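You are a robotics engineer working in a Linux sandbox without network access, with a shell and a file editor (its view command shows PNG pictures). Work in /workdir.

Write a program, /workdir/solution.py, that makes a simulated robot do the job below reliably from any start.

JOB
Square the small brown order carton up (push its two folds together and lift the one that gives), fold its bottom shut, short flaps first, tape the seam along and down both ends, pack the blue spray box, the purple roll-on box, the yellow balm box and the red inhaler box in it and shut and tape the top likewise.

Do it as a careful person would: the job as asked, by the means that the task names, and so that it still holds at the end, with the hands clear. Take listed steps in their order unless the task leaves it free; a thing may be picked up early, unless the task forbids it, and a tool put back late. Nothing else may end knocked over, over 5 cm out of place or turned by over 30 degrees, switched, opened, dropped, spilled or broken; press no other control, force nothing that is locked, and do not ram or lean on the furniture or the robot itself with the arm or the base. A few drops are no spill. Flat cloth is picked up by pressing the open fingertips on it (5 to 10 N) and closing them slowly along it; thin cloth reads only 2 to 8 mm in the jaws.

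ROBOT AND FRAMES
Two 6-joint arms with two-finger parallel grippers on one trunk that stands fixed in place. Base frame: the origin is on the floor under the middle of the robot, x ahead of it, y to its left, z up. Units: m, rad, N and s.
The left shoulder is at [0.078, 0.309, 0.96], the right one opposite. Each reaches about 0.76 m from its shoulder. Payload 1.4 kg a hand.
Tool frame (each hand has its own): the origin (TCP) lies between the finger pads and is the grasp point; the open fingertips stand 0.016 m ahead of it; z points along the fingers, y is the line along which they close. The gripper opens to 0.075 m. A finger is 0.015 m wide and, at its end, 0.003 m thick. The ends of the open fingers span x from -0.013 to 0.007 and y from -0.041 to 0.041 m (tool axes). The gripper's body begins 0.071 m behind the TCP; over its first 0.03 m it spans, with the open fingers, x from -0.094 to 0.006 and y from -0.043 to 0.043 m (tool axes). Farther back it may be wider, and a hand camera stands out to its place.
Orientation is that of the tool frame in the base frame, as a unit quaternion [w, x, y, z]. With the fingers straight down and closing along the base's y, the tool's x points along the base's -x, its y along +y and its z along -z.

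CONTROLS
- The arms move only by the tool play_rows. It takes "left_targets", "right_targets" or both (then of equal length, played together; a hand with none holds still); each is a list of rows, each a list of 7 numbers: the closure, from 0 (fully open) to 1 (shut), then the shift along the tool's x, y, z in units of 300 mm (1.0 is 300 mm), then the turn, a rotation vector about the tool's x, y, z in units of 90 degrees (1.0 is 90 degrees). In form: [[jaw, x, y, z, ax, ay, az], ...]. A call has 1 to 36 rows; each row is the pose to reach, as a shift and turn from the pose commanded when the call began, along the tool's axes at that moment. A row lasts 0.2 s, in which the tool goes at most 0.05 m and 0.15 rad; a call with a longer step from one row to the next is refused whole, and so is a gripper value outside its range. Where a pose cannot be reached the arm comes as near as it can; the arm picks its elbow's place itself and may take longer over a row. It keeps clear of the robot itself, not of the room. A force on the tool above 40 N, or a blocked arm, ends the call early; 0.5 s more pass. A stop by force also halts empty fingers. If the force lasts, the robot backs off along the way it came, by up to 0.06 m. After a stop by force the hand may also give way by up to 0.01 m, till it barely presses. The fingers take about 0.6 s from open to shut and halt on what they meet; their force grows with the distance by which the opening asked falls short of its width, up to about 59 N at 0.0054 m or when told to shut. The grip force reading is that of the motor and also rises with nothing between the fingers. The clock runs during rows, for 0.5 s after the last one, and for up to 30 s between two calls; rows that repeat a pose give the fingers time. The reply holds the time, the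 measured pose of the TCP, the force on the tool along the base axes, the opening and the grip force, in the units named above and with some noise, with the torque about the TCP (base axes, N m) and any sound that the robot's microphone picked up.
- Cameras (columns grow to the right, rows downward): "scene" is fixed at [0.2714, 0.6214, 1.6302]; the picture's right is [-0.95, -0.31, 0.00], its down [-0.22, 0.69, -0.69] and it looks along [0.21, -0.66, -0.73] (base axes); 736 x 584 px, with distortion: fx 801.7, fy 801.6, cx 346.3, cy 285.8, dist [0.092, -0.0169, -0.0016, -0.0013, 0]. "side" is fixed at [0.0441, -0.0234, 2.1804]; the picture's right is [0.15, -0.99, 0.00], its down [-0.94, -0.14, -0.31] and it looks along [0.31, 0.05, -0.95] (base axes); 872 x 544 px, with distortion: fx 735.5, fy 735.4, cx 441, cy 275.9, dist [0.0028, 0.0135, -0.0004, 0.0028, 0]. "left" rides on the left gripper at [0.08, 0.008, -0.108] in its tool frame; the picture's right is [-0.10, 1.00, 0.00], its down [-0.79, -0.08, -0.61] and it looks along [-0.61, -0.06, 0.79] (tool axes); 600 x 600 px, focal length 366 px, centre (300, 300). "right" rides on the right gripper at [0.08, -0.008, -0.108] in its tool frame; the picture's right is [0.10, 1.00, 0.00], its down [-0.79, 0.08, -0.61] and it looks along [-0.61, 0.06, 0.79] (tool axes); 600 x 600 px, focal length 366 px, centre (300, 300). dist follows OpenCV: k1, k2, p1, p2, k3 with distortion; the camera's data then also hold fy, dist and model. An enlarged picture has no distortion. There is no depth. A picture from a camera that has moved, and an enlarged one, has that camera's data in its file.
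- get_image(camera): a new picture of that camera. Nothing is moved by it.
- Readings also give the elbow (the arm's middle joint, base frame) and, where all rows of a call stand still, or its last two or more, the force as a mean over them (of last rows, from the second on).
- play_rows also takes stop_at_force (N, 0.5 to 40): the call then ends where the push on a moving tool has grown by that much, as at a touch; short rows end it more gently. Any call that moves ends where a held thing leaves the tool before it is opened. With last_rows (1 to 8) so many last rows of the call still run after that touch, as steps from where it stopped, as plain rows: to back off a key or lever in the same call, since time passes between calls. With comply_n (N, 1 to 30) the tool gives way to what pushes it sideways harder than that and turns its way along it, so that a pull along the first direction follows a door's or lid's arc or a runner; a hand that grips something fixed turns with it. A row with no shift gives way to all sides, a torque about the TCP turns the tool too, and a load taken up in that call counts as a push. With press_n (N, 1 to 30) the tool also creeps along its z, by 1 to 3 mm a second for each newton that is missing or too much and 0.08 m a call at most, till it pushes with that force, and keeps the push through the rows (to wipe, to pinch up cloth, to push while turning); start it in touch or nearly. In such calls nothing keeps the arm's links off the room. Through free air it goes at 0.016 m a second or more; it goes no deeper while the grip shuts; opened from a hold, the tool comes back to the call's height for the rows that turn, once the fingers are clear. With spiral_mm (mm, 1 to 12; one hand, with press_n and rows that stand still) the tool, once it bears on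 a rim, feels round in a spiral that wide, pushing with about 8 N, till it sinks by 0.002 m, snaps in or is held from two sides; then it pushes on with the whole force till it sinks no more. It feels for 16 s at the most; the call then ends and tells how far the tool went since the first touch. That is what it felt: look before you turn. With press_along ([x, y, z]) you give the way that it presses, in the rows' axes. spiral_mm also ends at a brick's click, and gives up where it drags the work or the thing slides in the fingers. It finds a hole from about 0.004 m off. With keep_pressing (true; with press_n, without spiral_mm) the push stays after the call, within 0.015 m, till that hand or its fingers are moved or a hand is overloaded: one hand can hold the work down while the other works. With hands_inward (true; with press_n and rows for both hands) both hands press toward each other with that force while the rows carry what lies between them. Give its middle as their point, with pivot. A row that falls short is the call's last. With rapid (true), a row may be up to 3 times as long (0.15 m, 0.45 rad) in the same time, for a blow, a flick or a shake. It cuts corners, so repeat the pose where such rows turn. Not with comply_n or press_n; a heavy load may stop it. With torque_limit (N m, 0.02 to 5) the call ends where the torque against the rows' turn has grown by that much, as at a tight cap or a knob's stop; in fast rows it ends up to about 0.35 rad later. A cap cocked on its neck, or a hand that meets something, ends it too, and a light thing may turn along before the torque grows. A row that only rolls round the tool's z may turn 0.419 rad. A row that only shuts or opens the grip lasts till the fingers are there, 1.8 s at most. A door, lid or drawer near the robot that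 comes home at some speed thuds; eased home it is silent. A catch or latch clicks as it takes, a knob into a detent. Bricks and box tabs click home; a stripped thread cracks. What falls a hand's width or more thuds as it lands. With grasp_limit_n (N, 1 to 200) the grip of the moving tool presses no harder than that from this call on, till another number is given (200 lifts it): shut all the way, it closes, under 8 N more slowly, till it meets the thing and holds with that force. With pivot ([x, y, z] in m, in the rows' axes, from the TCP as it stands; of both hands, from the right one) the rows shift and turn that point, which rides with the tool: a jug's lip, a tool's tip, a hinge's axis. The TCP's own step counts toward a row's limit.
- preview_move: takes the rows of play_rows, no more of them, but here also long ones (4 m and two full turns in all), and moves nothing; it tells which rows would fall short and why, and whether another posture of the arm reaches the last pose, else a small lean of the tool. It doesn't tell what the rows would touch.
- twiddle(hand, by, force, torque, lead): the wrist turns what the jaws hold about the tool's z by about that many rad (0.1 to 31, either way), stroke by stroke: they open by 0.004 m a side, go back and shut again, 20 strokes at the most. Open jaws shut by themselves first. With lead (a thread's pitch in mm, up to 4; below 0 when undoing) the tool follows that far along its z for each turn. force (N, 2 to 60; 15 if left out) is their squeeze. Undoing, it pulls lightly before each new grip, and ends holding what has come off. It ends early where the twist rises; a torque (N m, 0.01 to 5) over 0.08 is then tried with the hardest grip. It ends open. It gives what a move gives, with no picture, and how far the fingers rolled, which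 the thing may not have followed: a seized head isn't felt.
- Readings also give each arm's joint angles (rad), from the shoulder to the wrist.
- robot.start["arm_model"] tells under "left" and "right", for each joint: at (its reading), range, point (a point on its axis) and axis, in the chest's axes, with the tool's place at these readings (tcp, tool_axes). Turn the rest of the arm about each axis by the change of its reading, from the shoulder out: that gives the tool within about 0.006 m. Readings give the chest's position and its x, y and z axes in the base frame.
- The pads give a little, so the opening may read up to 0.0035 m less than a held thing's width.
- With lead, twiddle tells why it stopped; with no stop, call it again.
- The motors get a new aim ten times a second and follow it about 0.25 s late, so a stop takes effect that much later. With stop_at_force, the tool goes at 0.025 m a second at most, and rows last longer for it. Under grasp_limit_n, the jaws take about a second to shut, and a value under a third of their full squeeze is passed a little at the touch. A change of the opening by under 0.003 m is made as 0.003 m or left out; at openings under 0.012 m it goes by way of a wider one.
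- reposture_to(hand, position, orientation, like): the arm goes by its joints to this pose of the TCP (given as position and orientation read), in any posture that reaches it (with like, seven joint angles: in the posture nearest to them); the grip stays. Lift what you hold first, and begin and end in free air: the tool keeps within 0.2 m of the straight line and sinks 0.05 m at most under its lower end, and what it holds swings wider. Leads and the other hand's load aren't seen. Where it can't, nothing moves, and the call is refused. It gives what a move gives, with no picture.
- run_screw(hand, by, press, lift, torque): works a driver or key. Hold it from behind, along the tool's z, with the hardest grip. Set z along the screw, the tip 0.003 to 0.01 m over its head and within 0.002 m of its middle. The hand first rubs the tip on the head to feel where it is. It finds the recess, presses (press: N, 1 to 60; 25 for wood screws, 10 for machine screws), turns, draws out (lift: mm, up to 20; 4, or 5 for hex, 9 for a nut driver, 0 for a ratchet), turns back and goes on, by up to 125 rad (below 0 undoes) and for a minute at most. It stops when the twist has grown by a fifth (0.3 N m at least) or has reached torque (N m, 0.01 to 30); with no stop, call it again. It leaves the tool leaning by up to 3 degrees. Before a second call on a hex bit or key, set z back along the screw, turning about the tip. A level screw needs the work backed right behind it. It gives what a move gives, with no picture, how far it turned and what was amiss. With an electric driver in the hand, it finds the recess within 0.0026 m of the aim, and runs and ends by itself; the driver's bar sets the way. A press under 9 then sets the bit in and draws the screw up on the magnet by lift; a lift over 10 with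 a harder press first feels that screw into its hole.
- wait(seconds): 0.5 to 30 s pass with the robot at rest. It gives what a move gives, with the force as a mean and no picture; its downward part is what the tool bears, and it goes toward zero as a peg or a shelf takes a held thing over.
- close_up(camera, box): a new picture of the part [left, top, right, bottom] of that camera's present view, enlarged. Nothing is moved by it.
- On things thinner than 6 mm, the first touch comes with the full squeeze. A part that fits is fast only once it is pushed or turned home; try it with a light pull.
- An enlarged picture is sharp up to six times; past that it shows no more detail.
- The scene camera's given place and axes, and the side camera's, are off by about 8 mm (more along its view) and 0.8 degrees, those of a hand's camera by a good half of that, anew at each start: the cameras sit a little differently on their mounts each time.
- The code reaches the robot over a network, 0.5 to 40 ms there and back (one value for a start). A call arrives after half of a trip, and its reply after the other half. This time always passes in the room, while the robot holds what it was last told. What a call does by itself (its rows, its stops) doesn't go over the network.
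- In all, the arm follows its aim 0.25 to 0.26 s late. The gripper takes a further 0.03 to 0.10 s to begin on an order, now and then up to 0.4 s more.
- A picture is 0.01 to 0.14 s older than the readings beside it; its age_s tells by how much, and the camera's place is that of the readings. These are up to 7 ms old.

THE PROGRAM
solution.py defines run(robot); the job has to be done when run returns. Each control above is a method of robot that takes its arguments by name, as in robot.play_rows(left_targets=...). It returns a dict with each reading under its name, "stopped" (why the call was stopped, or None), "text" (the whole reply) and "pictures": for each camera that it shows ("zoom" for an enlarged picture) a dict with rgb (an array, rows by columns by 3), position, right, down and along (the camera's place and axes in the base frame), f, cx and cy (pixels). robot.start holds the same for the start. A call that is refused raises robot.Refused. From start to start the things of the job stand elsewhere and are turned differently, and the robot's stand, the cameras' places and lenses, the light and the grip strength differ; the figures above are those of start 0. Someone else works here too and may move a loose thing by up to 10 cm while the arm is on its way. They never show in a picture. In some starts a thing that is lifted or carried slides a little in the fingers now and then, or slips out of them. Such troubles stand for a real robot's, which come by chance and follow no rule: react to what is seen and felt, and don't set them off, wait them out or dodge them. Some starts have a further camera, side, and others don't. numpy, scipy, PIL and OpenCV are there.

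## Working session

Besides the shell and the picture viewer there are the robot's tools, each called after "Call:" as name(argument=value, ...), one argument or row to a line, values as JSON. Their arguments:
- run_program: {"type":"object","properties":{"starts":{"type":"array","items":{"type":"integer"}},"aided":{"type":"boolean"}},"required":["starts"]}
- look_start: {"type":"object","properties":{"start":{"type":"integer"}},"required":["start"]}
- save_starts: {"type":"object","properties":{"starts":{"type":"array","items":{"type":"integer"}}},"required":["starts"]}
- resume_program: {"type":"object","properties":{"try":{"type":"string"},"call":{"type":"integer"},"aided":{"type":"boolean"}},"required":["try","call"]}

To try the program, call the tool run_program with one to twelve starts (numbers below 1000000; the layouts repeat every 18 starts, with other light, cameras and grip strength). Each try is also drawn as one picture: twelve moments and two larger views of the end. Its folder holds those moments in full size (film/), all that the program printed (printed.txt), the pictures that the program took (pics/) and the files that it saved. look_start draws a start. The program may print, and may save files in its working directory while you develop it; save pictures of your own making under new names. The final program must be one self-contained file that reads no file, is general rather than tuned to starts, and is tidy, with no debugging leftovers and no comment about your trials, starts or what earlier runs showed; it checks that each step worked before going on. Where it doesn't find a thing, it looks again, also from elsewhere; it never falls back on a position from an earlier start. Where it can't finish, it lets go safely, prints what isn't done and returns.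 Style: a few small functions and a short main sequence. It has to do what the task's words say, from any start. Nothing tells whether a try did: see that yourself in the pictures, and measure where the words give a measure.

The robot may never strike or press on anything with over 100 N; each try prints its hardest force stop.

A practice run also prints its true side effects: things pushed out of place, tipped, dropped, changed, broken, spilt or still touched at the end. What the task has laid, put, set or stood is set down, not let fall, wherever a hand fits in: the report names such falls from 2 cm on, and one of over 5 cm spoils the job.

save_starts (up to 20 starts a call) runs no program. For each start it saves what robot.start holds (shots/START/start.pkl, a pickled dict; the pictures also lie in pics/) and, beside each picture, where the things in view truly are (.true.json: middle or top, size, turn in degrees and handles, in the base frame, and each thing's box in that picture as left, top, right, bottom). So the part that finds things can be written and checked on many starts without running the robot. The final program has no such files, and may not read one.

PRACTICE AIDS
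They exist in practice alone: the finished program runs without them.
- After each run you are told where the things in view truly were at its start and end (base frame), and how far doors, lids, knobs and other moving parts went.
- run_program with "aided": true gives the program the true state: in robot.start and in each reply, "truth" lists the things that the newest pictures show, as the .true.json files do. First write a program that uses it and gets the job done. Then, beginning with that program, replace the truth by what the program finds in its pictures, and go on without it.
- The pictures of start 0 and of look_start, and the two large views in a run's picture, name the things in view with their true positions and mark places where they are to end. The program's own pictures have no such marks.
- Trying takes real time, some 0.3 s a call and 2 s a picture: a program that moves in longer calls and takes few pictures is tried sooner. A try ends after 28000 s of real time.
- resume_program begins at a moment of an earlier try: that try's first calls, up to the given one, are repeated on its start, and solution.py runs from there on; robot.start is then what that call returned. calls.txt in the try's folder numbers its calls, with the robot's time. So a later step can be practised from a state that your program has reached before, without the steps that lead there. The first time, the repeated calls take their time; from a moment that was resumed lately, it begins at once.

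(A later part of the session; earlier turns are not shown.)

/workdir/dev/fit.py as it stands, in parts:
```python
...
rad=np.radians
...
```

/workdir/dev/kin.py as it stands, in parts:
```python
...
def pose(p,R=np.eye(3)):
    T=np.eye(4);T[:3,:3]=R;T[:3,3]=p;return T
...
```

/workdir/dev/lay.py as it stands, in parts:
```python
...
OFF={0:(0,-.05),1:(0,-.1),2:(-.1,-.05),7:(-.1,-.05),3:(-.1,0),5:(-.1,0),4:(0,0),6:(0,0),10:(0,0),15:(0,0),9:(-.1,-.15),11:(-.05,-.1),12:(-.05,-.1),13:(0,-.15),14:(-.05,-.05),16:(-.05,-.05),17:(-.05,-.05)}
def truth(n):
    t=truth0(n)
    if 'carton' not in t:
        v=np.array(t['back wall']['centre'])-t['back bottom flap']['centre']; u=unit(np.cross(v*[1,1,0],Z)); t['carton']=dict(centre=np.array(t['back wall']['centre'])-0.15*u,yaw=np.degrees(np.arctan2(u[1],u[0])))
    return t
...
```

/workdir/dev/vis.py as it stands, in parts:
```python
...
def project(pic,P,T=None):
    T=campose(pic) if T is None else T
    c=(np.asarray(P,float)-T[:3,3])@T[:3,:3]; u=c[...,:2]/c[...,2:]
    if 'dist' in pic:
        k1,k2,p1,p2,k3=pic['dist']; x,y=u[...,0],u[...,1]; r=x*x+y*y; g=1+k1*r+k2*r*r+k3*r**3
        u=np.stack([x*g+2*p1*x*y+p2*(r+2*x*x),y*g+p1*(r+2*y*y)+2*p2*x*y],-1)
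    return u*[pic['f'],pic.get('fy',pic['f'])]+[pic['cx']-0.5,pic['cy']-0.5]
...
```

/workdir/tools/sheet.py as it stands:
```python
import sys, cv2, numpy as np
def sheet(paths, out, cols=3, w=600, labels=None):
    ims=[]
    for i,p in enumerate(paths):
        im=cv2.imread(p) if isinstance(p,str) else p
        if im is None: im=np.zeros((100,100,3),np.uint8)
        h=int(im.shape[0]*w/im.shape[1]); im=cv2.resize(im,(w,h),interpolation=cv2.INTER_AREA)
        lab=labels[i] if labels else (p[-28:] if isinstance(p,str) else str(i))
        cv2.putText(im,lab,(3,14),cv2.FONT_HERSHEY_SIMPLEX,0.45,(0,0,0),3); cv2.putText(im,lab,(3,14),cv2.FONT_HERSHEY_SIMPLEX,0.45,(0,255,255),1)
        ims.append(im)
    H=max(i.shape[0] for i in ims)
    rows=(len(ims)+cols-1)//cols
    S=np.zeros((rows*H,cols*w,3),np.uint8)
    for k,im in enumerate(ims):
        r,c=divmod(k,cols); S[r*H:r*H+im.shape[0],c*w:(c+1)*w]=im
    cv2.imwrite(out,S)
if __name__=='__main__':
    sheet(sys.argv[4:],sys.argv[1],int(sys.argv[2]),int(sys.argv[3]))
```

View /workdir/start0/pics/000_scene.png

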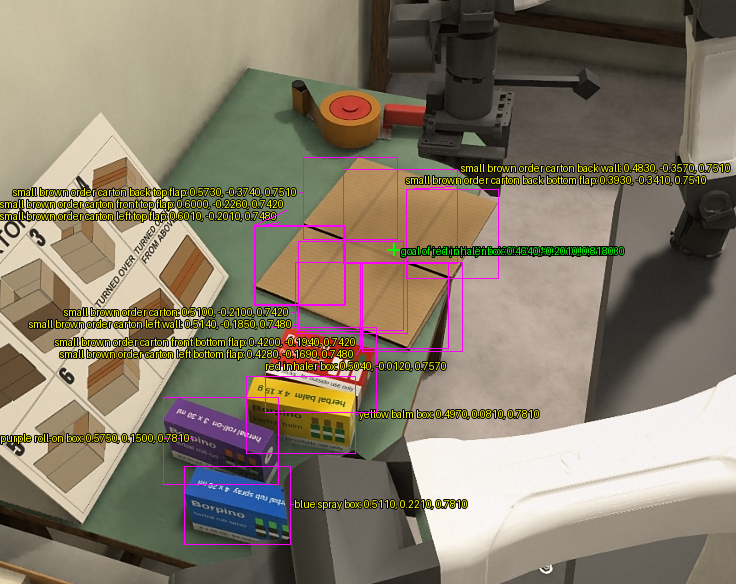

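View /workdir/start0/pics/000_side.png

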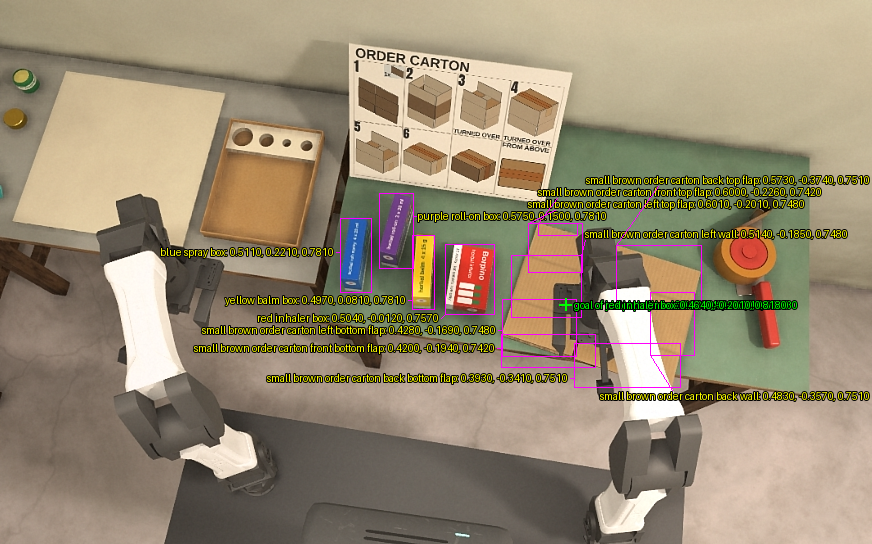

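```bash
cd /workdir; for r in 011 013 035 044 047 048; do echo "#### $r"; cat runs/${r}_start3/solution.py; done
```

```text
#### 011
import sys; sys.path.insert(0,'/workdir/dev')
from lib import *
def tipshot(b,h,name):
    z=b.call('close_up',camera=h,box=[240,190,360,310]); b.note(z); save(name,z['pictures']['zoom'])
def run(robot):
    b=Bot(robot); k=b.restore('010_start3','touched'); L0,R0,A,u,w=[k[n] for n in 'L0 R0 A u w'.split()]
    for i,(hl,hr) in enumerate([(0.000,0.006)]):
        b.go(left=shift(L0,0.015*Z),right=shift(R0,0.015*Z),v=0.01)
        b.go(left=shift(L0,hl*Z),right=shift(R0,hr*Z),v=0.003); b.show(('set',hl,hr))
        for d in (0.02,0.04,0.06,0.08,0.10,0.12):
            b.go(left=shift(L0,hl*Z+d*u),right=shift(R0,hr*Z-d*u),v=0.005); b.show(d)
            if d==0.02: tipshot(b,'left','l0'); tipshot(b,'right','r0'); b.zoom('side',A+0.35*u,0.03,'s0')
            if d>0.07: b.pic('side'); b.state()
        tipshot(b,'left','l1'); tipshot(b,'right','r1'); b.zoom('side',A+0.35*u,0.03,'s1')
        b.go(right=shift(b.want['right'],0.03*Z),v=0.005); b.show('lift'); b.pic('side'); b.state()
    b.dump('x')
#### 013
import sys; sys.path.insert(0,'/workdir/dev')
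from lib import *
def run(robot):
    b=Bot(robot); k=b.restore('010_start3','touched'); L0,R0,A,u,w=[k[n] for n in 'L0 R0 A u w'.split()]
    b.restore('012_start3','x')
    b.go(left=shift(L0,0.005*u),right=shift(b.want['right'],0.02*u-0.01*Z),v=0.005); b.pic('side'); b.state()
    for i in range(4):
        b.go(right=shift(b.want['right'],0.02*u),v=0.005); b.show(i); b.pic('side'); b.state()
    b.call('wait',seconds=10); b.pic('side'); b.state()
    b.dump('x')
#### 035
import sys; sys.path.insert(0,'/workdir/dev')
from ops import *
from col import *
c=np.array([0.399,-0.068,0.918])
def S(s,a,r=0.05,pitch=45,out=0.004):
    d=Z*np.cos(rad(a))-s*Y*np.sin(rad(a)); n=s*Y*np.cos(rad(a))+Z*np.sin(rad(a))
    return tip(c+0.1*s*Y+r*d+out*n,down(rad(-90*s),rad(90-pitch)))
def both(L,**k): return dict(left=[S(1,a,**k) for a in L],right=[S(-1,a,**k) for a in L])
def run(robot):
    b=Bot(robot); b.restore('033_start3','y')
    b.go(jl=0.3); T=b.want['left']; b.go(left=[shift(T,0.03*Z),pose(T[:3,3]+0.11*Z,rot(Y,rad(0))@rot(X,rad(-30))@T[:3,:3])],v=0.01)
    b.jmove(right=shift(S(-1,0),0.03*Z-0.08*Y))
    b.go(left=shift(S(1,0),0.06*Z+0.04*Y),jl=1); b.go(**both([0],out=0.03)); b.pic('scene'); b.state(); b.dump('x')
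    for a in (20,45,70,90):
        b.go(**both([a]),v=0.008); b.show(a); b.pic('scene'); b.state()
    b.pic('scene','a')
    b.go(**both([70,45,20,10]),v=0.008); b.pic('scene'); b.state()
    b.go(**both([20,45,70,90]),v=0.008)
    for a in (105,120,135,150):
        b.go(**both([a],r=0.035,pitch=50),v=0.008); b.show(a); b.pic('scene'); b.state()
    b.pic('scene','b')
    b.go(**both([130,110,90],r=0.035,pitch=50),v=0.008);b.go(**both([70,45,20]),v=0.008); b.pic('scene','c'); b.state()
    b.call('wait',seconds=20); b.pic('scene'); b.state()
    b.dump('y')
if __name__=='__main__':
    for a,k in ((0,{}),(90,{}),(120,dict(r=0.035,pitch=50)),(150,dict(r=0.035,pitch=50))): print(ik('left',S(1,a,**k))[1],ik('right',S(-1,a,**k))[1],gap_arms(S(1,a,**k),S(-1,a,**k)))
#### 044
import sys; sys.path.insert(0,'/workdir/dev')
from ops import *
from solid import *
c=np.array([0.401,-0.074,0.918]); t=Top(c,90)
def SL(a,r=0.04,out=0.004): return tip(t.short(1,a,r,out)+0.02*t.n,hd(-90,25))
def HO(a,z,n=-0.03): return tip(t.P(a+0.012,n,z),hd(0,76))
def FL(beta,r,out=0.004): return tip(t.long(1,beta,r,out,a0=0.06),hd(-106,22))
def run(robot):
    b=Bot(robot); b.restore('035_start3','y')
    def see(tag,name=None):
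        b.show(tag); b.zoom('scene',c,0.16,name); b.state()
    b.go(left=SL(40,0.05,0.015),right=shift(b.want['right'],0.05*Z-0.03*Y))
    b.jmove(right=HO(-0.06,0.1),jaws={'right':0.0}); b.track(left=[SL(70),SL(95,0.035,-0.008)],v=0.008); b.track(right=HO(-0.024,0.065),n=2); see('pre'); b.pic('right','r0')
    b.track(right=HO(-0.024,0.016),v=0.008); b.track(right=HO(0,0.016),v=0.008,n=2); see('dn'); b.go(right=HO(0,-0.008),v=0.005); see('hold','b'); b.pic('right','r1')
    b.relax('left'); b.go(left=shift(SL(95),0.04*Z+0.08*Y),v=0.015); see('off'); b.dump('x')
    b.go(left=shift(FL(0,0.068,0.025),0.06*Y)); b.track(left=FL(0,0.068,0.02),n=2); see('edge','c')
    for be,r,o in ((0,0.068,0),(15,0.064,-0.006),(30,0.06,-0.008),(50,0.056,-0.008),(70,0.052,-0.008),(90,0.05,-0.015)):
        b.go(left=FL(be,r,o),v=0.006); see(be,'d' if be==30 else 'e' if be==90 else None)
    b.dump('y')
if __name__=='__main__':
    for nm,L,R in [('a',SL(95,0.035),HO(0,0)),('b',SL(95),HO(-0.024,0.065))]+[(be,FL(be,0.06,0.02),HO(0,0)) for be in (0,30,50,70,90)]:
        print(nm,round(ik('left',L)[1],2),round(ik('right',R)[1],2),round(gap_body('right',R),3),round(dist(solid('left',L),solid('right',R,0.075)),3))
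    print(ik('right',HO(-0.06,0.1))[1])
#### 047
import sys; sys.path.insert(0,'/workdir/dev')
from ops import *
from solid import *
c=np.array([0.401,-0.072,0.918]); t=Top(c,89)
def HO(a,z,n=-0.038): return tip(Top([0.401,-0.074,0.918],90).P(a+0.012,n,z),hd(0,76))
def PI(beta,a=0.087,dz=0):
    H=t.P(0,0.075,0.004); T=pose(t.P(a,0.0768,0.004+0.055),hd(-91,15)); R=rot(t.d,-rad(beta))
    return pose(H+R@(T[:3,3]-H)+dz*Z,R@T[:3,:3])
def RP(z): return HO(-0.055,z,0.024)
def NF(beta,r,dz=0):
    return tip(t.long(-1,beta,r,0.004,a0=0.065)+dz*Z,hd(-88,30),(0,-0.025,0.016))
def run(robot):
    b=Bot(robot); b.restore('044_start3','x')
    def see(tag,name=None):
        b.show(tag); b.zoom('scene',c,0.16,name); b.state()
    b.go(right=HO(0,-0.003),v=0.003)
    b.go(left=PI(0,0.13),jl=0.4); b.track(left=PI(0),n=2,v=0.01); b.go(jl=1)
    b.go(left=[PI(be,dz=-0.004) for be in (10,25,40,55,68)],v=0.006,w=0.06); see('rolled','a')
    b.go(right=[HO(0,0.03,-0.045),HO(0,0.055,-0.04)],v=0.01); b.go(right=RP(0.055),jr=1); b.track(right=RP(0.045),n=2); see('up','b')
    b.go(right=RP(0.016),v=0.005); see('press')
    b.go(jl=0.8); b.relax('left'); b.go(left=PI(68,0.15),v=0.01); see('out','c')
    b.go(right=RP(-0.016),v=0.006); see('flat','d'); b.dump('x')
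    b.jmove(left=shift(NF(0,0.066),0.07*Z-0.01*X+0.03*Y),jaws={'left':1/3}); b.track(left=shift(NF(0,0.066),-0.015*X),n=2); see('near','e')
    for be,r in ((15,0.064),(35,0.06),(60,0.055),(80,0.052)):
        b.go(left=NF(be,r),v=0.006); see(be)
    b.track(left=NF(90,0.05,0.005),v=0.006); b.go(left=NF(90,0.05,-0.022),v=0.006); see('hold','f')
    b.relax('right'); b.go(right=RP(0.06),v=0.01); see('free','g')
    b.dump('y')
if __name__=='__main__':
    for nm,L,R,ol,orr in [(be,PI(be),HO(0,0),0.004,0.075) for be in (0,25,52,68)]+[('up',PI(68),HO(0,0.055,-0.04),0.004,0.075),('p',PI(68),RP(0.055),0,0),('p',PI(68),RP(0.016),0,0)]+[(be,NF(be,0.055),RP(0),0.05,0) for be in (0,45,90)]:
        print(nm,round(ik('left',L)[1],2),round(ik('right',R)[1],2),round(gap_body('left',L),3),round(dist(solid('left',L,ol),solid('right',R,orr)),3))
#### 048
import sys; sys.path.insert(0,'/workdir/dev')
from ops import *
from solid import *
c=np.array([0.403,-0.072,0.918]); t=Top(c,90)
def HO(a,z,n=-0.038): return tip(Top([0.401,-0.074,0.918],90).P(a+0.012,n,z),hd(0,76))
def PI(beta,a=0.087,dz=0,s=-1):
    H=t.P(0,s*0.075,0.004); T=pose(t.P(a,s*0.0768,0.004+0.055),hd(-90,15)); R=rot(t.d,-s*rad(beta))
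    return pose(H+R@(T[:3,3]-H)+dz*Z,R@T[:3,:3])
def RP(z): return HO(-0.055,z,0.024)
def NF(beta,r,dz=0):
    return tip(t.long(-1,beta,r,0.004,a0=0.05)+dz*Z,hd(-88,35),(0,-0.02,0.016))
def run(robot):
    b=Bot(robot); b.restore('047_start3','x')
    def see(tag,name=None):
        b.show(tag); b.zoom('scene',c,0.16,name); b.state()
    b.jmove(left=PI(0,0.15),jaws={'left':0.4}); b.track(left=PI(0),n=2,v=0.01); b.go(jl=1); see('shut')
    b.go(left=[PI(be,dz=-0.003) for be in (10,25,40,55,68)],v=0.006,w=0.06); see('rolled','a'); b.call('wait',seconds=5)
    b.go(left=[PI(be) for be in (55,42)],v=0.01); b.go(jl=0.7); b.relax('left'); b.go(left=PI(42,0.15),v=0.01); see('out','b')
    b.go(left=shift(NF(35,0.06),0.06*Z-0.015*X+0.05*Y),jl=0.47); b.track(left=shift(NF(35,0.06),-0.012*X+0.008*Z),n=2); see('near','c')
    for be,r in ((50,0.058),(70,0.055)):
        b.go(left=NF(be,r),v=0.006); see(be)
    b.track(left=NF(90,0.055,0.005),v=0.006); b.go(left=NF(90,0.055,-0.026),v=0.006); see('hold','d')
    b.relax('right'); b.go(right=RP(0.06),v=0.01); see('free','e')
    b.dump('y')
if __name__=='__main__':
    for nm,L,R,ol,orr in [(be,PI(be),RP(0),0.004,0) for be in (0,25,52,68)]+[('o',PI(0,0.15),RP(0),0.04,0),('o',PI(42,0.15),RP(0),0.04,0)]+[(be,NF(be,0.055),RP(0),0.05,0) for be in (35,90)]:
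        print(nm,round(ik('left',L)[1],2),round(ik('right',R)[1],2),round(gap_body('left',L),3),round(dist(solid('left',L,ol),solid('right',R,orr)),3))
```

```bash
cd /workdir; for r in 049 051 054 056; do echo "#### $r"; cat runs/${r}_start3/solution.py; done; python3 dev/lay.py
```

```text
#### 049
import sys; sys.path.insert(0,'/workdir/dev')
from t5 import *
from ops import *
from solid import *
G0=pose([0.449,-0.521,0.769],rot(Z,rad(10))); G1=pose([0.449,-0.521,0.769],rot(Z,rad(45)))
gn=grip(0,10); gr=grip(1,0)
def run(robot):
    b=Bot(robot); b.restore('048_start3','y')
    def gs(tag):
        b.show(tag,['right']); b.pic('scene'); t=b.tr.get('red tape gun'); print('  gun',t and (t['centre'],t['yaw'],t['tilt'],t['foot_top_z']))
    b.go(right=shift(b.want['right'],-0.1*Y+0.02*Z)); b.jmove(right=shift(G0@gn,0.1*Z),jaws={'right':0}); b.track(right=shift(G0@gn,0.04*Z),n=2); b.go(right=G0@gn,v=0.01); b.go(jr=1); gs('grip')
    b.go(right=[shift(G0@gn,0.006*Z),shift(G1@gn,0.006*Z),G1@gn],v=0.01,w=0.06); gs('turn'); b.go(jr=0); b.go(right=shift(G1@gn,0.12*Z))
    b.jmove(right=shift(G1@gr,0.12*Z)); b.track(right=shift(G1@gr,0.05*Z),n=2); b.pic('right','r'); b.go(right=G1@gr,v=0.01); b.go(jr=1); gs('grip')
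    b.load['right']=(4.0,np.array([0.085,0,0]))
    b.go(right=shift(G1@gr,0.12*Z),v=0.01); gs('lift'); b.pic('side','s'); b.dump('y')
if __name__=='__main__':
    for T in (G0@gn,G1@gn,G1@gr,shift(G1@gr,0.12*Z),shift(G1@gn,0.12*Z)): print(ik('right',T))
    c=np.array([0.406,-0.072,0]); d=yawv(91)
    for tau in (0,10,25):
        print(tau,[(round(ik('right',gun_on(P,d,g)@grip(1,tau))[1],2),round(gap_body('right',gun_on(P,d,g)@grip(1,tau)),3)) for P,g in path(c,d,0.9255)])
#### 051
import sys; sys.path.insert(0,'/workdir/dev')
from t5 import *
from ops import *
from solid import *
c=np.array([0.406,-0.072,0.9255]); d=yawv(91); gr=pose([0.003,-0.005,0],rot(Z,rad(-7)))@pose([0,0,0.009])@grip(1,0)
def W(out,dep,g): return gun_on(c-(0.1035+0.012+out)*d-dep*Z,d,g)@gr
def run(robot):
    b=Bot(robot); b.restore('049_start3','y')
    def see(tag,name=None,cam='side'):
        b.show(tag); b.zoom(cam,c-0.1*d,0.12,name); b.state(); t=b.now.get('red tape gun'); print('  gun',t and (t['centre'],t['yaw'],t['tilt'],t['foot_top_z']),[(k,v) for k,v in b.now.items() if 'tape' in k and 'gun' not in k])
    T=tip(c+0.05*d-0.003*X-0.003*Z,rot(Y,rad(3))@hd(-88,35)); b.relax('left'); b.press('left',-20*Z,T=T,n=5); 
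    b.go(right=shift(b.want['right'],0.08*Z)); b.jmove(right=W(0.07,0.0,85)); b.track(right=W(0.025,0.035,85),n=3,v=0.01); see('pre','a'); print((b.want['right']@inv(gr))[:3,3]); b.dump('x')
    for o in (0.005,-0.01,-0.025):
        b.go(right=W(o,0.035,85),v=0.005); see(o,'b' if o==-0.025 else None)
    b.go(right=W(-0.025,0.005,85),v=0.005); see('up','c')
    b.go(right=W(0.03,0.005,85),v=0.005); see('off','d')
if __name__=='__main__':
    T=W(0.025,0.035,85); G=T@inv(grip(1,0)); print(G[:3,3],np.degrees(np.arcsin(-G[2,0])),ik('right',T)[1])
#### 054
import sys; sys.path.insert(0,'/workdir/dev')
from t5 import *
from ops import *
from solid import *
c=np.array([0.406,-0.072,0.9255]); d=yawv(91); gr=pose([0.009,-0.005,0],rot(Z,rad(-6)))@pose([0,0,0.004])@grip(1,0); AT=(inv(gr)@np.r_[ROLLER,1])[:3]
def W(a,z,g): return gun_on(c+a*d+z*Z,d,g)@gr
E=0.1155
def run(robot):
    b=Bot(robot); b.restore('051_start3','x')
    def see(tag,name=None,cam='side'):
        b.show(tag); b.zoom(cam,c,0.12,name); t=b.now.get('red tape gun'); b.state(str(t and (t['centre'],t['foot_top_z'])))
    b.press('left',-20*Z-4*d)
    b.go(right=W(-E,-0.04,83),v=0.005); b.press('right',6*d,AT); see('press')
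    b.go(right=W(-E,0.0,83),v=0.004); see('up')
    b.press('right',3*d,AT,T=W(-E+0.004,0.012,83)); see('edge','a'); b.press('right',-3*Z+2*d,AT,T=W(-0.085,0.014,80)); see('top','b')
    b.press('right',-7*Z+2*d,AT,T=W(-0.06,0.012,80),n=4); b.go(right=W(0.0,0.012,80),v=0.005); see('mid','c'); b.dump('x')
    b.press('left',0*Z); T=b.want['left']; b.go(left=[shift(T,0.03*Z+0.02*d),shift(T,0.06*Z+0.12*d)]); b.jmove(left=pose([0.42,0.4,1.05],hd(0,60))); see('left off')
    b.go(right=W(0.085,0.012,45),v=0.005,w=0.04); see('end','d'); b.dump('y')
    b.press('right',-2*Z,AT,T=W(0.105,0.01,42)); see('corner'); b.press('right',-1*Z,AT,T=W(E,-0.005,40)); see('over','e','scene')
    b.go(right=W(E-0.003,-0.045,40),v=0.003); see('down','f','scene')
    b.go(right=W(E+0.05,-0.045,40),v=0.005); see('away','g','scene'); b.pic('left','l')
if __name__=='__main__':
    L=tip(c+0.05*d,hd(-88,35))
    for a,z,g in ((-E,-.04,83),(0,.012,80),(.085,.012,45),(E,-.045,40),(E+.05,-.045,40)):
        T=W(a,z,g); print(round(ik('right',T)[1],2),round(gap_body('right',T),3),round(dist(solid('left',L,0.04),solid('right',T,0.02)),3),round(dist(solid('left',pose([0.42,0.4,1.05],hd(0,60)),0.04),solid('right',T,0.02)),3))
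#### 056
import sys; sys.path.insert(0,'/workdir/dev')
from t5 import *
from ops import *
from solid import *
c=np.array([0.406,-0.072,0.9255]); d=yawv(91); n=yawv(1); gr=pose([0.009,-0.005,0],rot(Z,rad(-6)))@pose([0,0,0.004])@grip(1,0); AT=(inv(gr)@np.r_[ROLLER,1])[:3]
off=np.zeros(3)
def W(a,z,g): return gun_on(c+a*d+z*Z+off,d,g)@gr
E=0.1155
def run(robot):
    b=Bot(robot); b.restore('054_start3','x')
    def see(tag,name=None,cam='side'):
        b.zoom(cam,c+0.03*d,0.12,name); t=b.now.get('red tape gun'); k=b.now.get('carton')
        G,g=true_gun(t); p=(G@np.r_[ROLLER,1])[:3]-c; off[:]-=0.7*n*(p@n)
        print(b.n,tag,'roller a%.0f n%.0f z%.0f g%.0f'%(p@d*1000,p@n*1000,p[2]*1000,g),'F',b.F('right').round(0),k and k['centre'])
    b.press('left',0*Z); T=b.want['left']; b.go(left=[shift(T,0.03*Z+0.02*d),shift(T,0.06*Z+0.12*d)]); b.jmove(left=pose([0.42,0.4,1.05],hd(0,60)))
    see('0'); b.press('right',-12*Z+2*d,AT)
    for a,g in ((0.02,75),(0.04,62),(0.06,50),(0.08,42)):
        b.go(right=W(a,0.012,g),v=0.004,w=0.03); see('top')
    b.dump('x',off=off)
    b.press('right',-6*Z+2*d,AT,T=W(0.098,0.01,38),n=5); see('corner'); b.press('right',-3*Z+2*d,AT,T=W(0.108,0.004,38)); see('over','a','scene')
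    for z in (-0.008,-0.02,-0.035,-0.05):
        b.press('right',-3*Z,AT,T=W(0.112,z,36),n=4); see('down','b','scene')
    b.go(right=W(0.108,-0.05,60),v=0.005,w=0.03); see('tilt','c','scene')
    b.go(right=W(E+0.05,-0.05,50),v=0.005); see('away','d','scene'); b.pic('left','l')
{'leaflet': ([0.678, -0.233, 0.873], -135.0), 'red tape gun': ([0.09, -0.545, 0.769], -35.0)}
```

View /workdir/v/a.png

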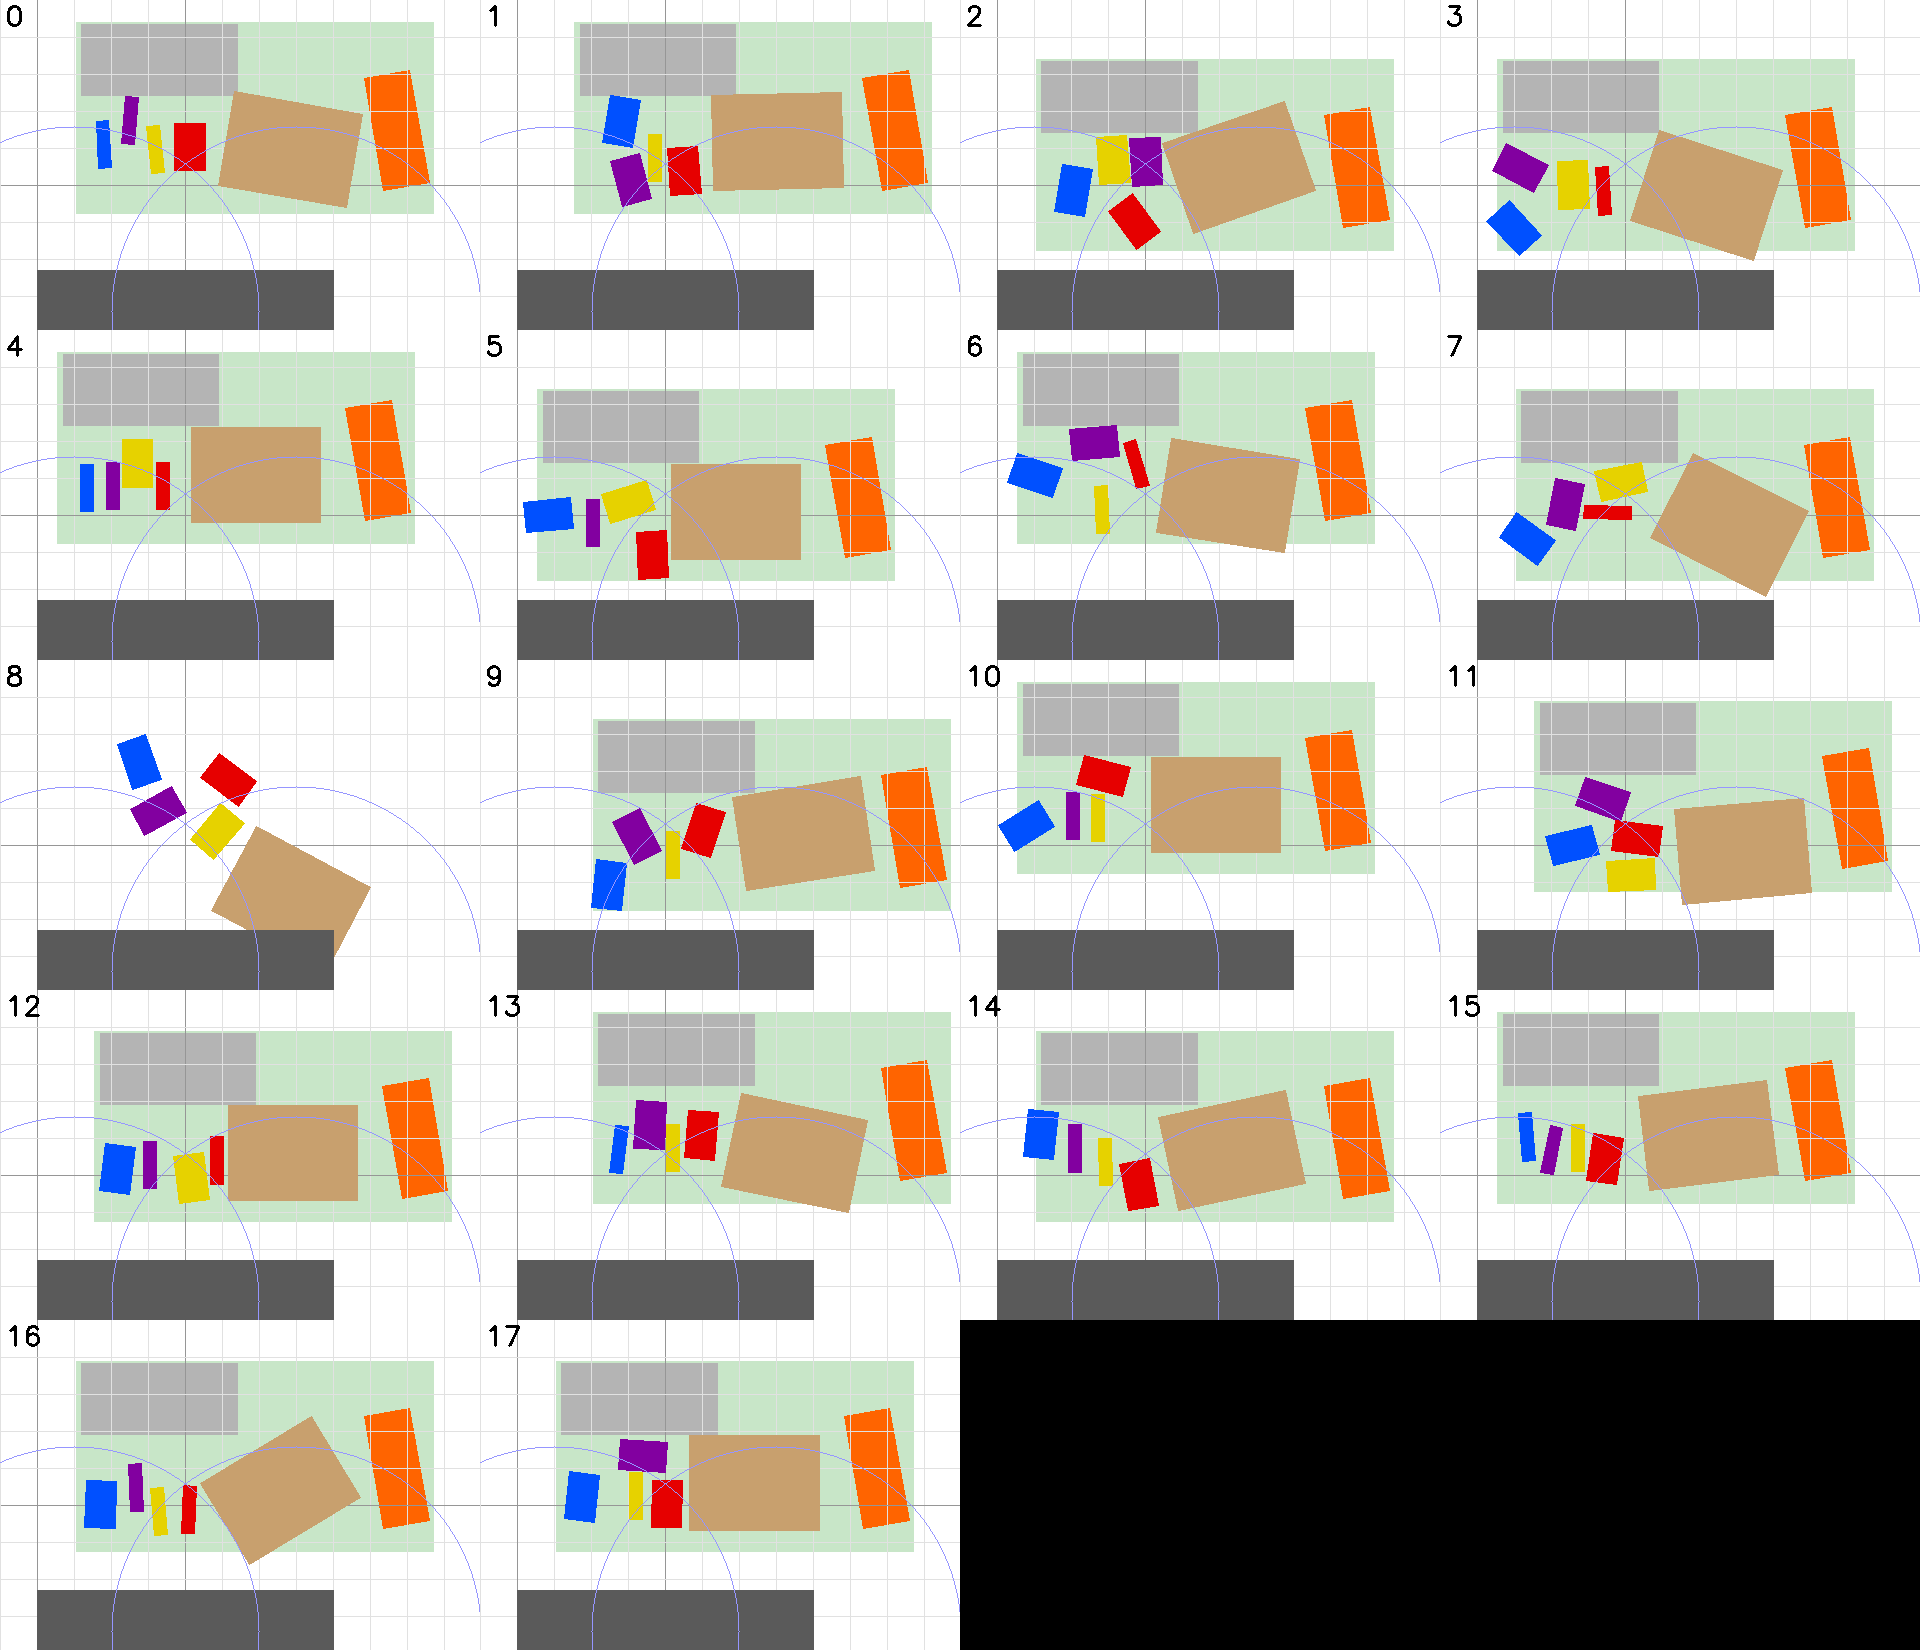

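```bash
cd /workdir; for r in 010 012; do echo "#### $r"; cat runs/${r}_start3/solution.py; done; cat runs/012_start3/printed.txt | head -40; python3 -c "
import json;d=json.load(open('shots/4/pics/000_scene.true.json'))
d=d if isinstance(d,list) else d['things']
for t in d:
    if 'flap' in t['name'] and 'front bottom' not in t['name']: continue
    print(t)
"
```

```text
#### 010
import sys; sys.path.insert(0,'/workdir/dev')
from lib import *
def run(robot):
    b=Bot(robot); b.note(robot.start)
    r=b.tr['red inhaler box']; G=pose(np.array(r['centre'])+0.015*Z-0.02*X,down(rad(r['yaw'])))
    b.jmove(left=shift(G,0.1*Z),right=pose([0.3,-0.35,0.95],down())); b.go(left=G,v=0.02); b.show('pre'); b.go(jl=1,grasp_limit_n=25); b.show('grip')
    b.go(left=shift(G,0.08*Z),v=0.015); b.show('lift'); print(wrench(b,'left'))
    P=pose([0.43,0.285,0.775+0.056],down(rad(50)))
    b.go(left=[shift(P,0.06*Z),P],v=0.02); b.go(jl=0); b.go(left=shift(P,0.08*Z)); b.go(jl=1,jr=1,grasp_limit_n=200)
    c=b.tr['carton']; a=rad(c['yaw']); u=np.array([np.cos(a),np.sin(a),0]); w=np.cross(Z,u); A=np.array(c['centre'])-0.1*u; A[2]=0.74
    RL=rot(w,rad(-30))@down(a+np.pi/2,rad(15)); RR=rot(w,rad(30))@down(a+np.pi/2)
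    L0=tip(A-0.015*u,RL); R0=tip(A+0.365*u,RR)
    b.jmove(left=shift(L0,0.15*Z),right=shift(R0,0.12*Z))
    b.go(left=shift(L0,0.02*Z),right=shift(R0,0.02*Z),v=0.02)
    d=touch(b,H)
    L0=shift(L0,Z*(b.at('left')[2,3]-L0[2,3])); R0=shift(R0,Z*(b.at('right')[2,3]-R0[2,3]))
    b.dump('touched',L0=L0,R0=R0,A=A,u=u,w=w)
    for hl,hr in [(-0.002,0.005),(-0.002,0.008),(0.0,0.003)]:
        b.go(left=shift(L0,0.015*Z),right=shift(R0,0.015*Z),v=0.01)
        b.go(left=shift(L0,hl*Z),right=shift(R0,hr*Z),v=0.003); b.show(('set',hl,hr))
        for d in (0.02,0.04,0.06):
            b.go(left=shift(L0,hl*Z+d*u),right=shift(R0,hr*Z-d*u),v=0.005); b.show(d)
        b.pic('side'); b.state()
        b.go(right=shift(b.want['right'],0.03*Z),v=0.005); b.show('lift'); b.pic('side'); b.state()
        if b.now.get('left wall',{}).get('now',0)>6: break
        b.go(right=shift(b.want['right'],-0.03*Z),v=0.005)
        b.go(left=shift(L0,hl*Z),right=shift(R0,hr*Z),v=0.01)
    b.dump('x')
#### 012
import sys; sys.path.insert(0,'/workdir/dev')
from lib import *
def run(robot):
    b=Bot(robot); k=b.restore('010_start3','touched'); L0,R0,A,u,w=[k[n] for n in 'L0 R0 A u w'.split()]
    b.restore('011_start3','x')
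    print(A,u,w,L0,R0)
    t0=(R0@[0,0,0.016,1])[:3]
    for th,push,lp in [(14,0.10,0.11),(20,0.07,0.08),(30,0.05,0.06),(45,0.04,0.04),(60,0.03,0.03),(75,0.02,0.03),(90,0.015,0.03)]:
        a=rad(th); d=-0.15*(1-np.cos(a))*u+0.15*np.sin(a)*Z
        b.go(left=shift(L0,lp*u),right=shift(R0,d-push*u),v=0.008); b.show(th); b.pic('side'); b.state()
    b.dump('x')
[ 0.4259 -0.0519  0.74  ] [-0.309  -0.9511  0.    ] [ 0.9511 -0.309   0.    ] [[-0.9586  0.2676  0.0969  0.429 ]
 [ 0.1754  0.8236 -0.5393 -0.029 ]
 [-0.2241 -0.5    -0.8365  0.7547]
 [ 0.      0.      0.      1.    ]] [[-0.9511  0.2676  0.1545  0.3106]
 [ 0.309   0.8236  0.4755 -0.4066]
 [ 0.      0.5    -0.866   0.7521]
 [ 0.      0.      0.      1.    ]]
38 14 l e[46 86 3][15 -4 8] F[ 9 13 11] op0.0 | r e[ -9 -76 -19][-21  4 -1] F[ -6 -14 -1] op0.0
  T  [0.414, -0.143, 0.742] -108.0 0 {'bbf': 0.0, 'btf': 0.0, 'bw': 173.8, 'fbf': 0.1, 'lbf': 0.0, 'ltf': -0.4, 'lw': 6.2, 'rbf': -0.0, 'rtf': 0.0, 'rw': 6.2}
40 20 l e[37 60 2][12 -4 6] F[9 8 8] op0.0 | r e[ -2 -54 -15][-15  2 -0] F[ -2 -10 -4] op0.0
  T  [0.414, -0.143, 0.744] -108.0 1 {'bbf': 0.0, 'btf': 0.0, 'bw': 169.3, 'fbf': 0.1, 'lbf': 0.0, 'ltf': -0.4, 'lw': 10.7, 'rbf': -0.0, 'rtf': 0.0, 'rw': 10.7}
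42 30 l e[32 43 2][ 8 -4 5] F[8 5 6] op0.0 | r e[ -1 -42 -11][-11  1  0] F[-1 -7 -2] op0.0
  T  [0.413, -0.142, 0.752] -109.0 6 {'bbf': 0.0, 'btf': 0.0, 'bw': 169.3, 'fbf': 0.1, 'lbf': 0.0, 'ltf': -0.4, 'lw': 10.7, 'rbf': -0.0, 'rtf': 0.0, 'rw': 10.7}
44 45 l e[27 26 2][ 5 -4 4] F[9 2 1] op0.0 | r e[ -3 -45 -7][-11  0 -0] F[ -5 -12 -1] op0.0
  T  [0.414, -0.141, 0.763] -109.0 12 {'bbf': 0.0, 'bw': 169.3, 'fbf': 0.1, 'ftf': 0.1, 'lbf': 0.0, 'ltf': -0.3, 'lw': 10.7, 'rbf': -0.0, 'rtf': 0.0, 'rw': 10.7}
46 60 l e[24 18 2][ 3 -4 3] F[ 8 -1 1] op0.0 | r e[ 1 -15 -1][-4 -1 -0] F[-1 -5 -0] op0.0
  T  [0.41, -0.143, 0.743] -110.0 0 {'bbf': 0.0, 'btf': 0.0, 'bw': 120.5, 'fbf': 0.1, 'lbf': 0.0, 'ltf': -0.3, 'lw': 59.5, 'rbf': -0.0, 'rtf': 0.0, 'rw': 59.5}
48 75 l e[24 18 2][ 3 -4 3] F[ 8 -0 1] op0.0 | r e[ -2 -10 -2][-3 0 -0] F[-1 -3 -2] op0.0
  T  [0.407, -0.143, 0.743] -111.0 0 {'bbf': 0.0, 'btf': 0.0, 'bw': 108.1, 'fbf': 0.1, 'lbf': 0.0, 'ltf': -0.3, 'lw': 71.9, 'rbf': -0.0, 'rtf': 0.0, 'rw': 71.9}
50 90 l e[23 17 2][ 3 -3 3] F[ 8 -1 -0] op0.0 | r e[-2 -7 -1][-2 0 -0] F[-1 -4 -3] op0.0
  T  [0.408, -0.142, 0.764] -111.0 12 {'bbf': 0.0, 'btf': 0.0, 'bw': 109.3, 'fbf': 0.1, 'lbf': 0.0, 'ltf': -0.3, 'lw': 70.7, 'rbf': -0.0, 'rtf': 0.0, 'rw': 70.7}
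== state x call 51
{'name': 'small brown order carton', 'centre': [0.51, -0.115, 0.742], 'size': [0.2, 0.106, 0.004], 'yaw': -90.0, 'tilt': 0, 'foot_top_z': [0.74, 0.743], 'box': [313, 196, 403, 254]}
{'name': 'blue spray box', 'centre': [0.475, 0.265, 0.781], 'size': [0.128, 0.035, 0.082], 'yaw': 0.0, 'tilt': 0, 'foot_top_z': [0.74, 0.822], 'box': [219, 318, 290, 354]}
{'name': 'small brown order carton inside', 'top': [0.463, -0.115, 0.818], 'size': [0.188, 0.138], 'yaw': -90.0}
{'name': 'purple roll-on box', 'centre': [0.479, 0.197, 0.781], 'size': [0.128, 0.035, 0.082], 'yaw': 0.0, 'tilt': 0, 'foot_top_z': [0.74, 0.822], 'box': [244, 286, 323, 352]}
{'name': 'yellow balm box', 'centre': [0.541, 0.129, 0.757], 'size': [0.128, 0.035, 0.082], 'yaw': 0.0, 'tilt': 90, 'foot_top_z': [0.74, 0.775], 'box': [234, 248, 322, 312]}
{'name': 'red inhaler box', 'centre': [0.479, 0.061, 0.781], 'size': [0.128, 0.035, 0.082], 'yaw': 0.0, 'tilt': 0, 'foot_top_z': [0.74, 0.822], 'box': [291, 230, 365, 301]}
{'name': 'small brown order carton front bottom flap', 'centre': [0.419, -0.115, 0.742], 'handles': [[0.389, -0.083, 0.742]], 'moves': 'turns', 'axis': [0.0, 1.0, 0.0], 'pivot': [0.457, -0.115, 0.742], 'now': 0.0, 'shut_open': [90.0, 0.0], 'box': [363, 196, 447, 270]}
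{'name': 'small brown order carton left wall', 'centre': [0.51, -0.09, 0.748], 'moves': 'turns', 'axis': [-1.0, 0.0, 0.0], 'pivot': [0.51, -0.165, 0.749], 'now': 2.0, 'shut_open': [90.0, 0.0], 'box': [315, 176, 399, 251]}
{'name': 'small brown order carton back wall', 'centre': [0.51, -0.265, 0.751], 'moves': 'turns', 'axis': [-1.0, 0.0, 0.0], 'pivot': [0.51, -0.365, 0.749], 'now': 178.0, 'shut_open': [90.0, 0.0], 'box': [355, 113, 445, 197]}
```

```bash
cd /workdir
cat > dev/k1.py <<'E'
from lay import *
from collections import defaultdict
S=defaultdict(list)
def samp(pic,P):
    u=project(pic,P); h,w=pic['rgb'].shape[:2]; ok=(u>2).all(1)&(u[:,0]<w-3)&(u[:,1]<h-3)&((P-pic['position'])@pic['along']>0.05); u=u[ok].round().astype(int)
    return cv2.cvtColor(cv2.GaussianBlur(pic['rgb'],(0,0),0.7).astype(np.float32)/255,cv2.COLOR_RGB2HSV)[u[:,1],u[:,0]]
r=np.random.default_rng(0)
for n in range(18):
    st=pickle.load(open(f'/workdir/shots/{n}/start.pkl','rb')); t=truth(n)
    for cam,pic in st['pictures'].items():
        if cam in('left','right'): continue
        for name in ('blue spray box','purple roll-on box','yellow balm box','red inhaler box'):
            if name not in t: continue
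            b=t[name]; fl=b['centre'][2]<.77; P=np.array(b['centre'])+(r.uniform(-1,1,(300,3))*[.05,.025 if fl else .01,.01 if fl else .025])@rot(Z,rad(b['yaw'])).T
            c=samp(pic,P); c=c[c[:,1]>0.35]
            if len(c)>100: c[:,0]=(c[:,0]+60)%360-60; S[name].append(np.median(c,0))
        if n in OFF:
            o=np.r_[OFF[n],0]; c=samp(pic,o+np.array([.76,-.3,.74])+r.uniform(-1,1,(300,3))*[.05,.12,0]); S['table'].append(np.median(c,0))
            G=pose(o+[.549,-.521,.769],rot(Z,rad(10))); a=r.uniform(0,6.28,200)
            S['roll'].append(np.median(samp(pic,np.c_[.037+.046*np.cos(a),.0085+.046*np.sin(a),a*0+.02]@G[:3,:3].T+G[:3,3]),0))
            c=samp(pic,np.c_[r.uniform(-.14,-.04,100),np.full(100,-.017),np.zeros(100)]@G[:3,:3].T+G[:3,3]); c[:,0]=(c[:,0]+60)%360-60; S['handle'].append(np.median(c,0))
            c=samp(pic,o+np.array([.738,.12,.873])+r.uniform(-1,1,(300,1))*[0,.19,0]+r.uniform(-1,1,(300,1))*[.08,0,.11]); S['leaflet'].append(np.median(c[c[:,2]>np.median(c[:,2])],0))
        k=t['carton']; c=samp(pic,np.array(k['centre'])+[0,0,.008]+(r.uniform(-1,1,(300,3))*[.15,.11,0]+[.075,0,0])@rot(Z,rad(k['yaw'])).T); S['carton'].append(np.median(c[c[:,1]>.25],0))
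np.set_printoptions(precision=2,suppress=True,linewidth=200)
for k,v in S.items():
    v=np.array(v); print(k,len(v),*[np.nanpercentile(v[:,i],[0,10,50,90,100]) for i in range(3)])
E
cd dev; python3 k1.py; cd ..; python3 tools/sheet.py v/a.png 6 320 shots/{0,1,2,3,4,5,6,7,8,9,10,11,12,13,14,15,16,17}/pics/000_scene.png; python3 -c "
import pickle;s=pickle.load(open('shots/4/start.pkl','rb'));print(list(s.keys()));print({k:(v if k!='rgb' else v.shape) for k,v in s['pictures']['scene'].items()})"
```

```text
blue spray box 24 [210.32 215.51 217.32 219.8  257.89] [0.45 0.51 0.75 0.8  0.84] [0.63 0.66 0.77 0.97 0.99]
purple roll-on box 26 [  3.12 154.81 267.52 278.21 282.35] [0.43 0.48 0.54 0.58 0.83] [0.46 0.49 0.64 0.79 0.85]
yellow balm box 30 [ 6.89 20.38 49.06 56.13 60.  ] [0.44 0.52 0.72 0.82 0.85] [0.29 0.47 0.86 0.96 0.99]
red inhaler box 33 [-0.6   1.25  3.68  7.66 25.62] [0.6  0.63 0.71 0.8  0.85] [0.4  0.61 0.82 0.95 0.98]
table 34 [ 80.   107.31 136.33 156.23 200.  ] [0.05 0.17 0.22 0.25 0.27] [0.31 0.49 0.53 0.62 0.84]
roll 34 [  4.58  30.02  32.59 149.32 202.16] [0.04 0.13 0.62 0.71 0.73] [0.23 0.35 0.7  0.84 0.86]
handle 34 [ -1.76   1.78   6.45  93.84 154.74] [0.07 0.15 0.53 0.71 0.75] [0.2  0.31 0.53 0.83 0.88]
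leaflet 34 [ 17.14  30.82  40.   177.43 200.  ] [0.   0.02 0.06 0.13 0.2 ] [0.81 0.84 0.91 0.98 1.  ]
carton 36 [30.   31.52 34.11 37.64 38.95] [0.33 0.34 0.41 0.47 0.5 ] [0.51 0.62 0.69 0.78 0.94]
['stopped', 'text', 't', 'left_position', 'left_orientation', 'left_contact_force', 'left_ft_torque', 'left_opening', 'left_gripper_force', 'left_joint angles', 'left_elbow', 'right_position', 'right_orientation', 'right_contact_force', 'right_ft_torque', 'right_opening', 'right_gripper_force', 'right_joint angles', 'right_elbow', 'chest position', 'chest axes', 'pictures', 'arm_model']
{'position': array([0.129 , 0.5485, 1.6737]), 'right': array([-0.8519, -0.5237,  0.    ]), 'down': array([-0.4418,  0.7187, -0.5369]), 'along': array([ 0.2812, -0.4574, -0.8436]), 'f': 609.6, 'cx': 346.3, 'cy': 285.8, 'fy': 609.4, 'dist': array([ 0.092 , -0.0169, -0.0016, -0.0013,  0.    ]), 'model': 'radial', 'age_s': 0.028, 'rgb': (584, 736, 3)}
numpy/_core/fromnumeric.py:3860: RuntimeWarning: Mean of empty slice.
  return _methods._mean(a, axis=axis, dtype=dtype,
numpy/_core/_methods.py:136: RuntimeWarning: invalid value encountered in divide
  ret = um.true_divide(
```

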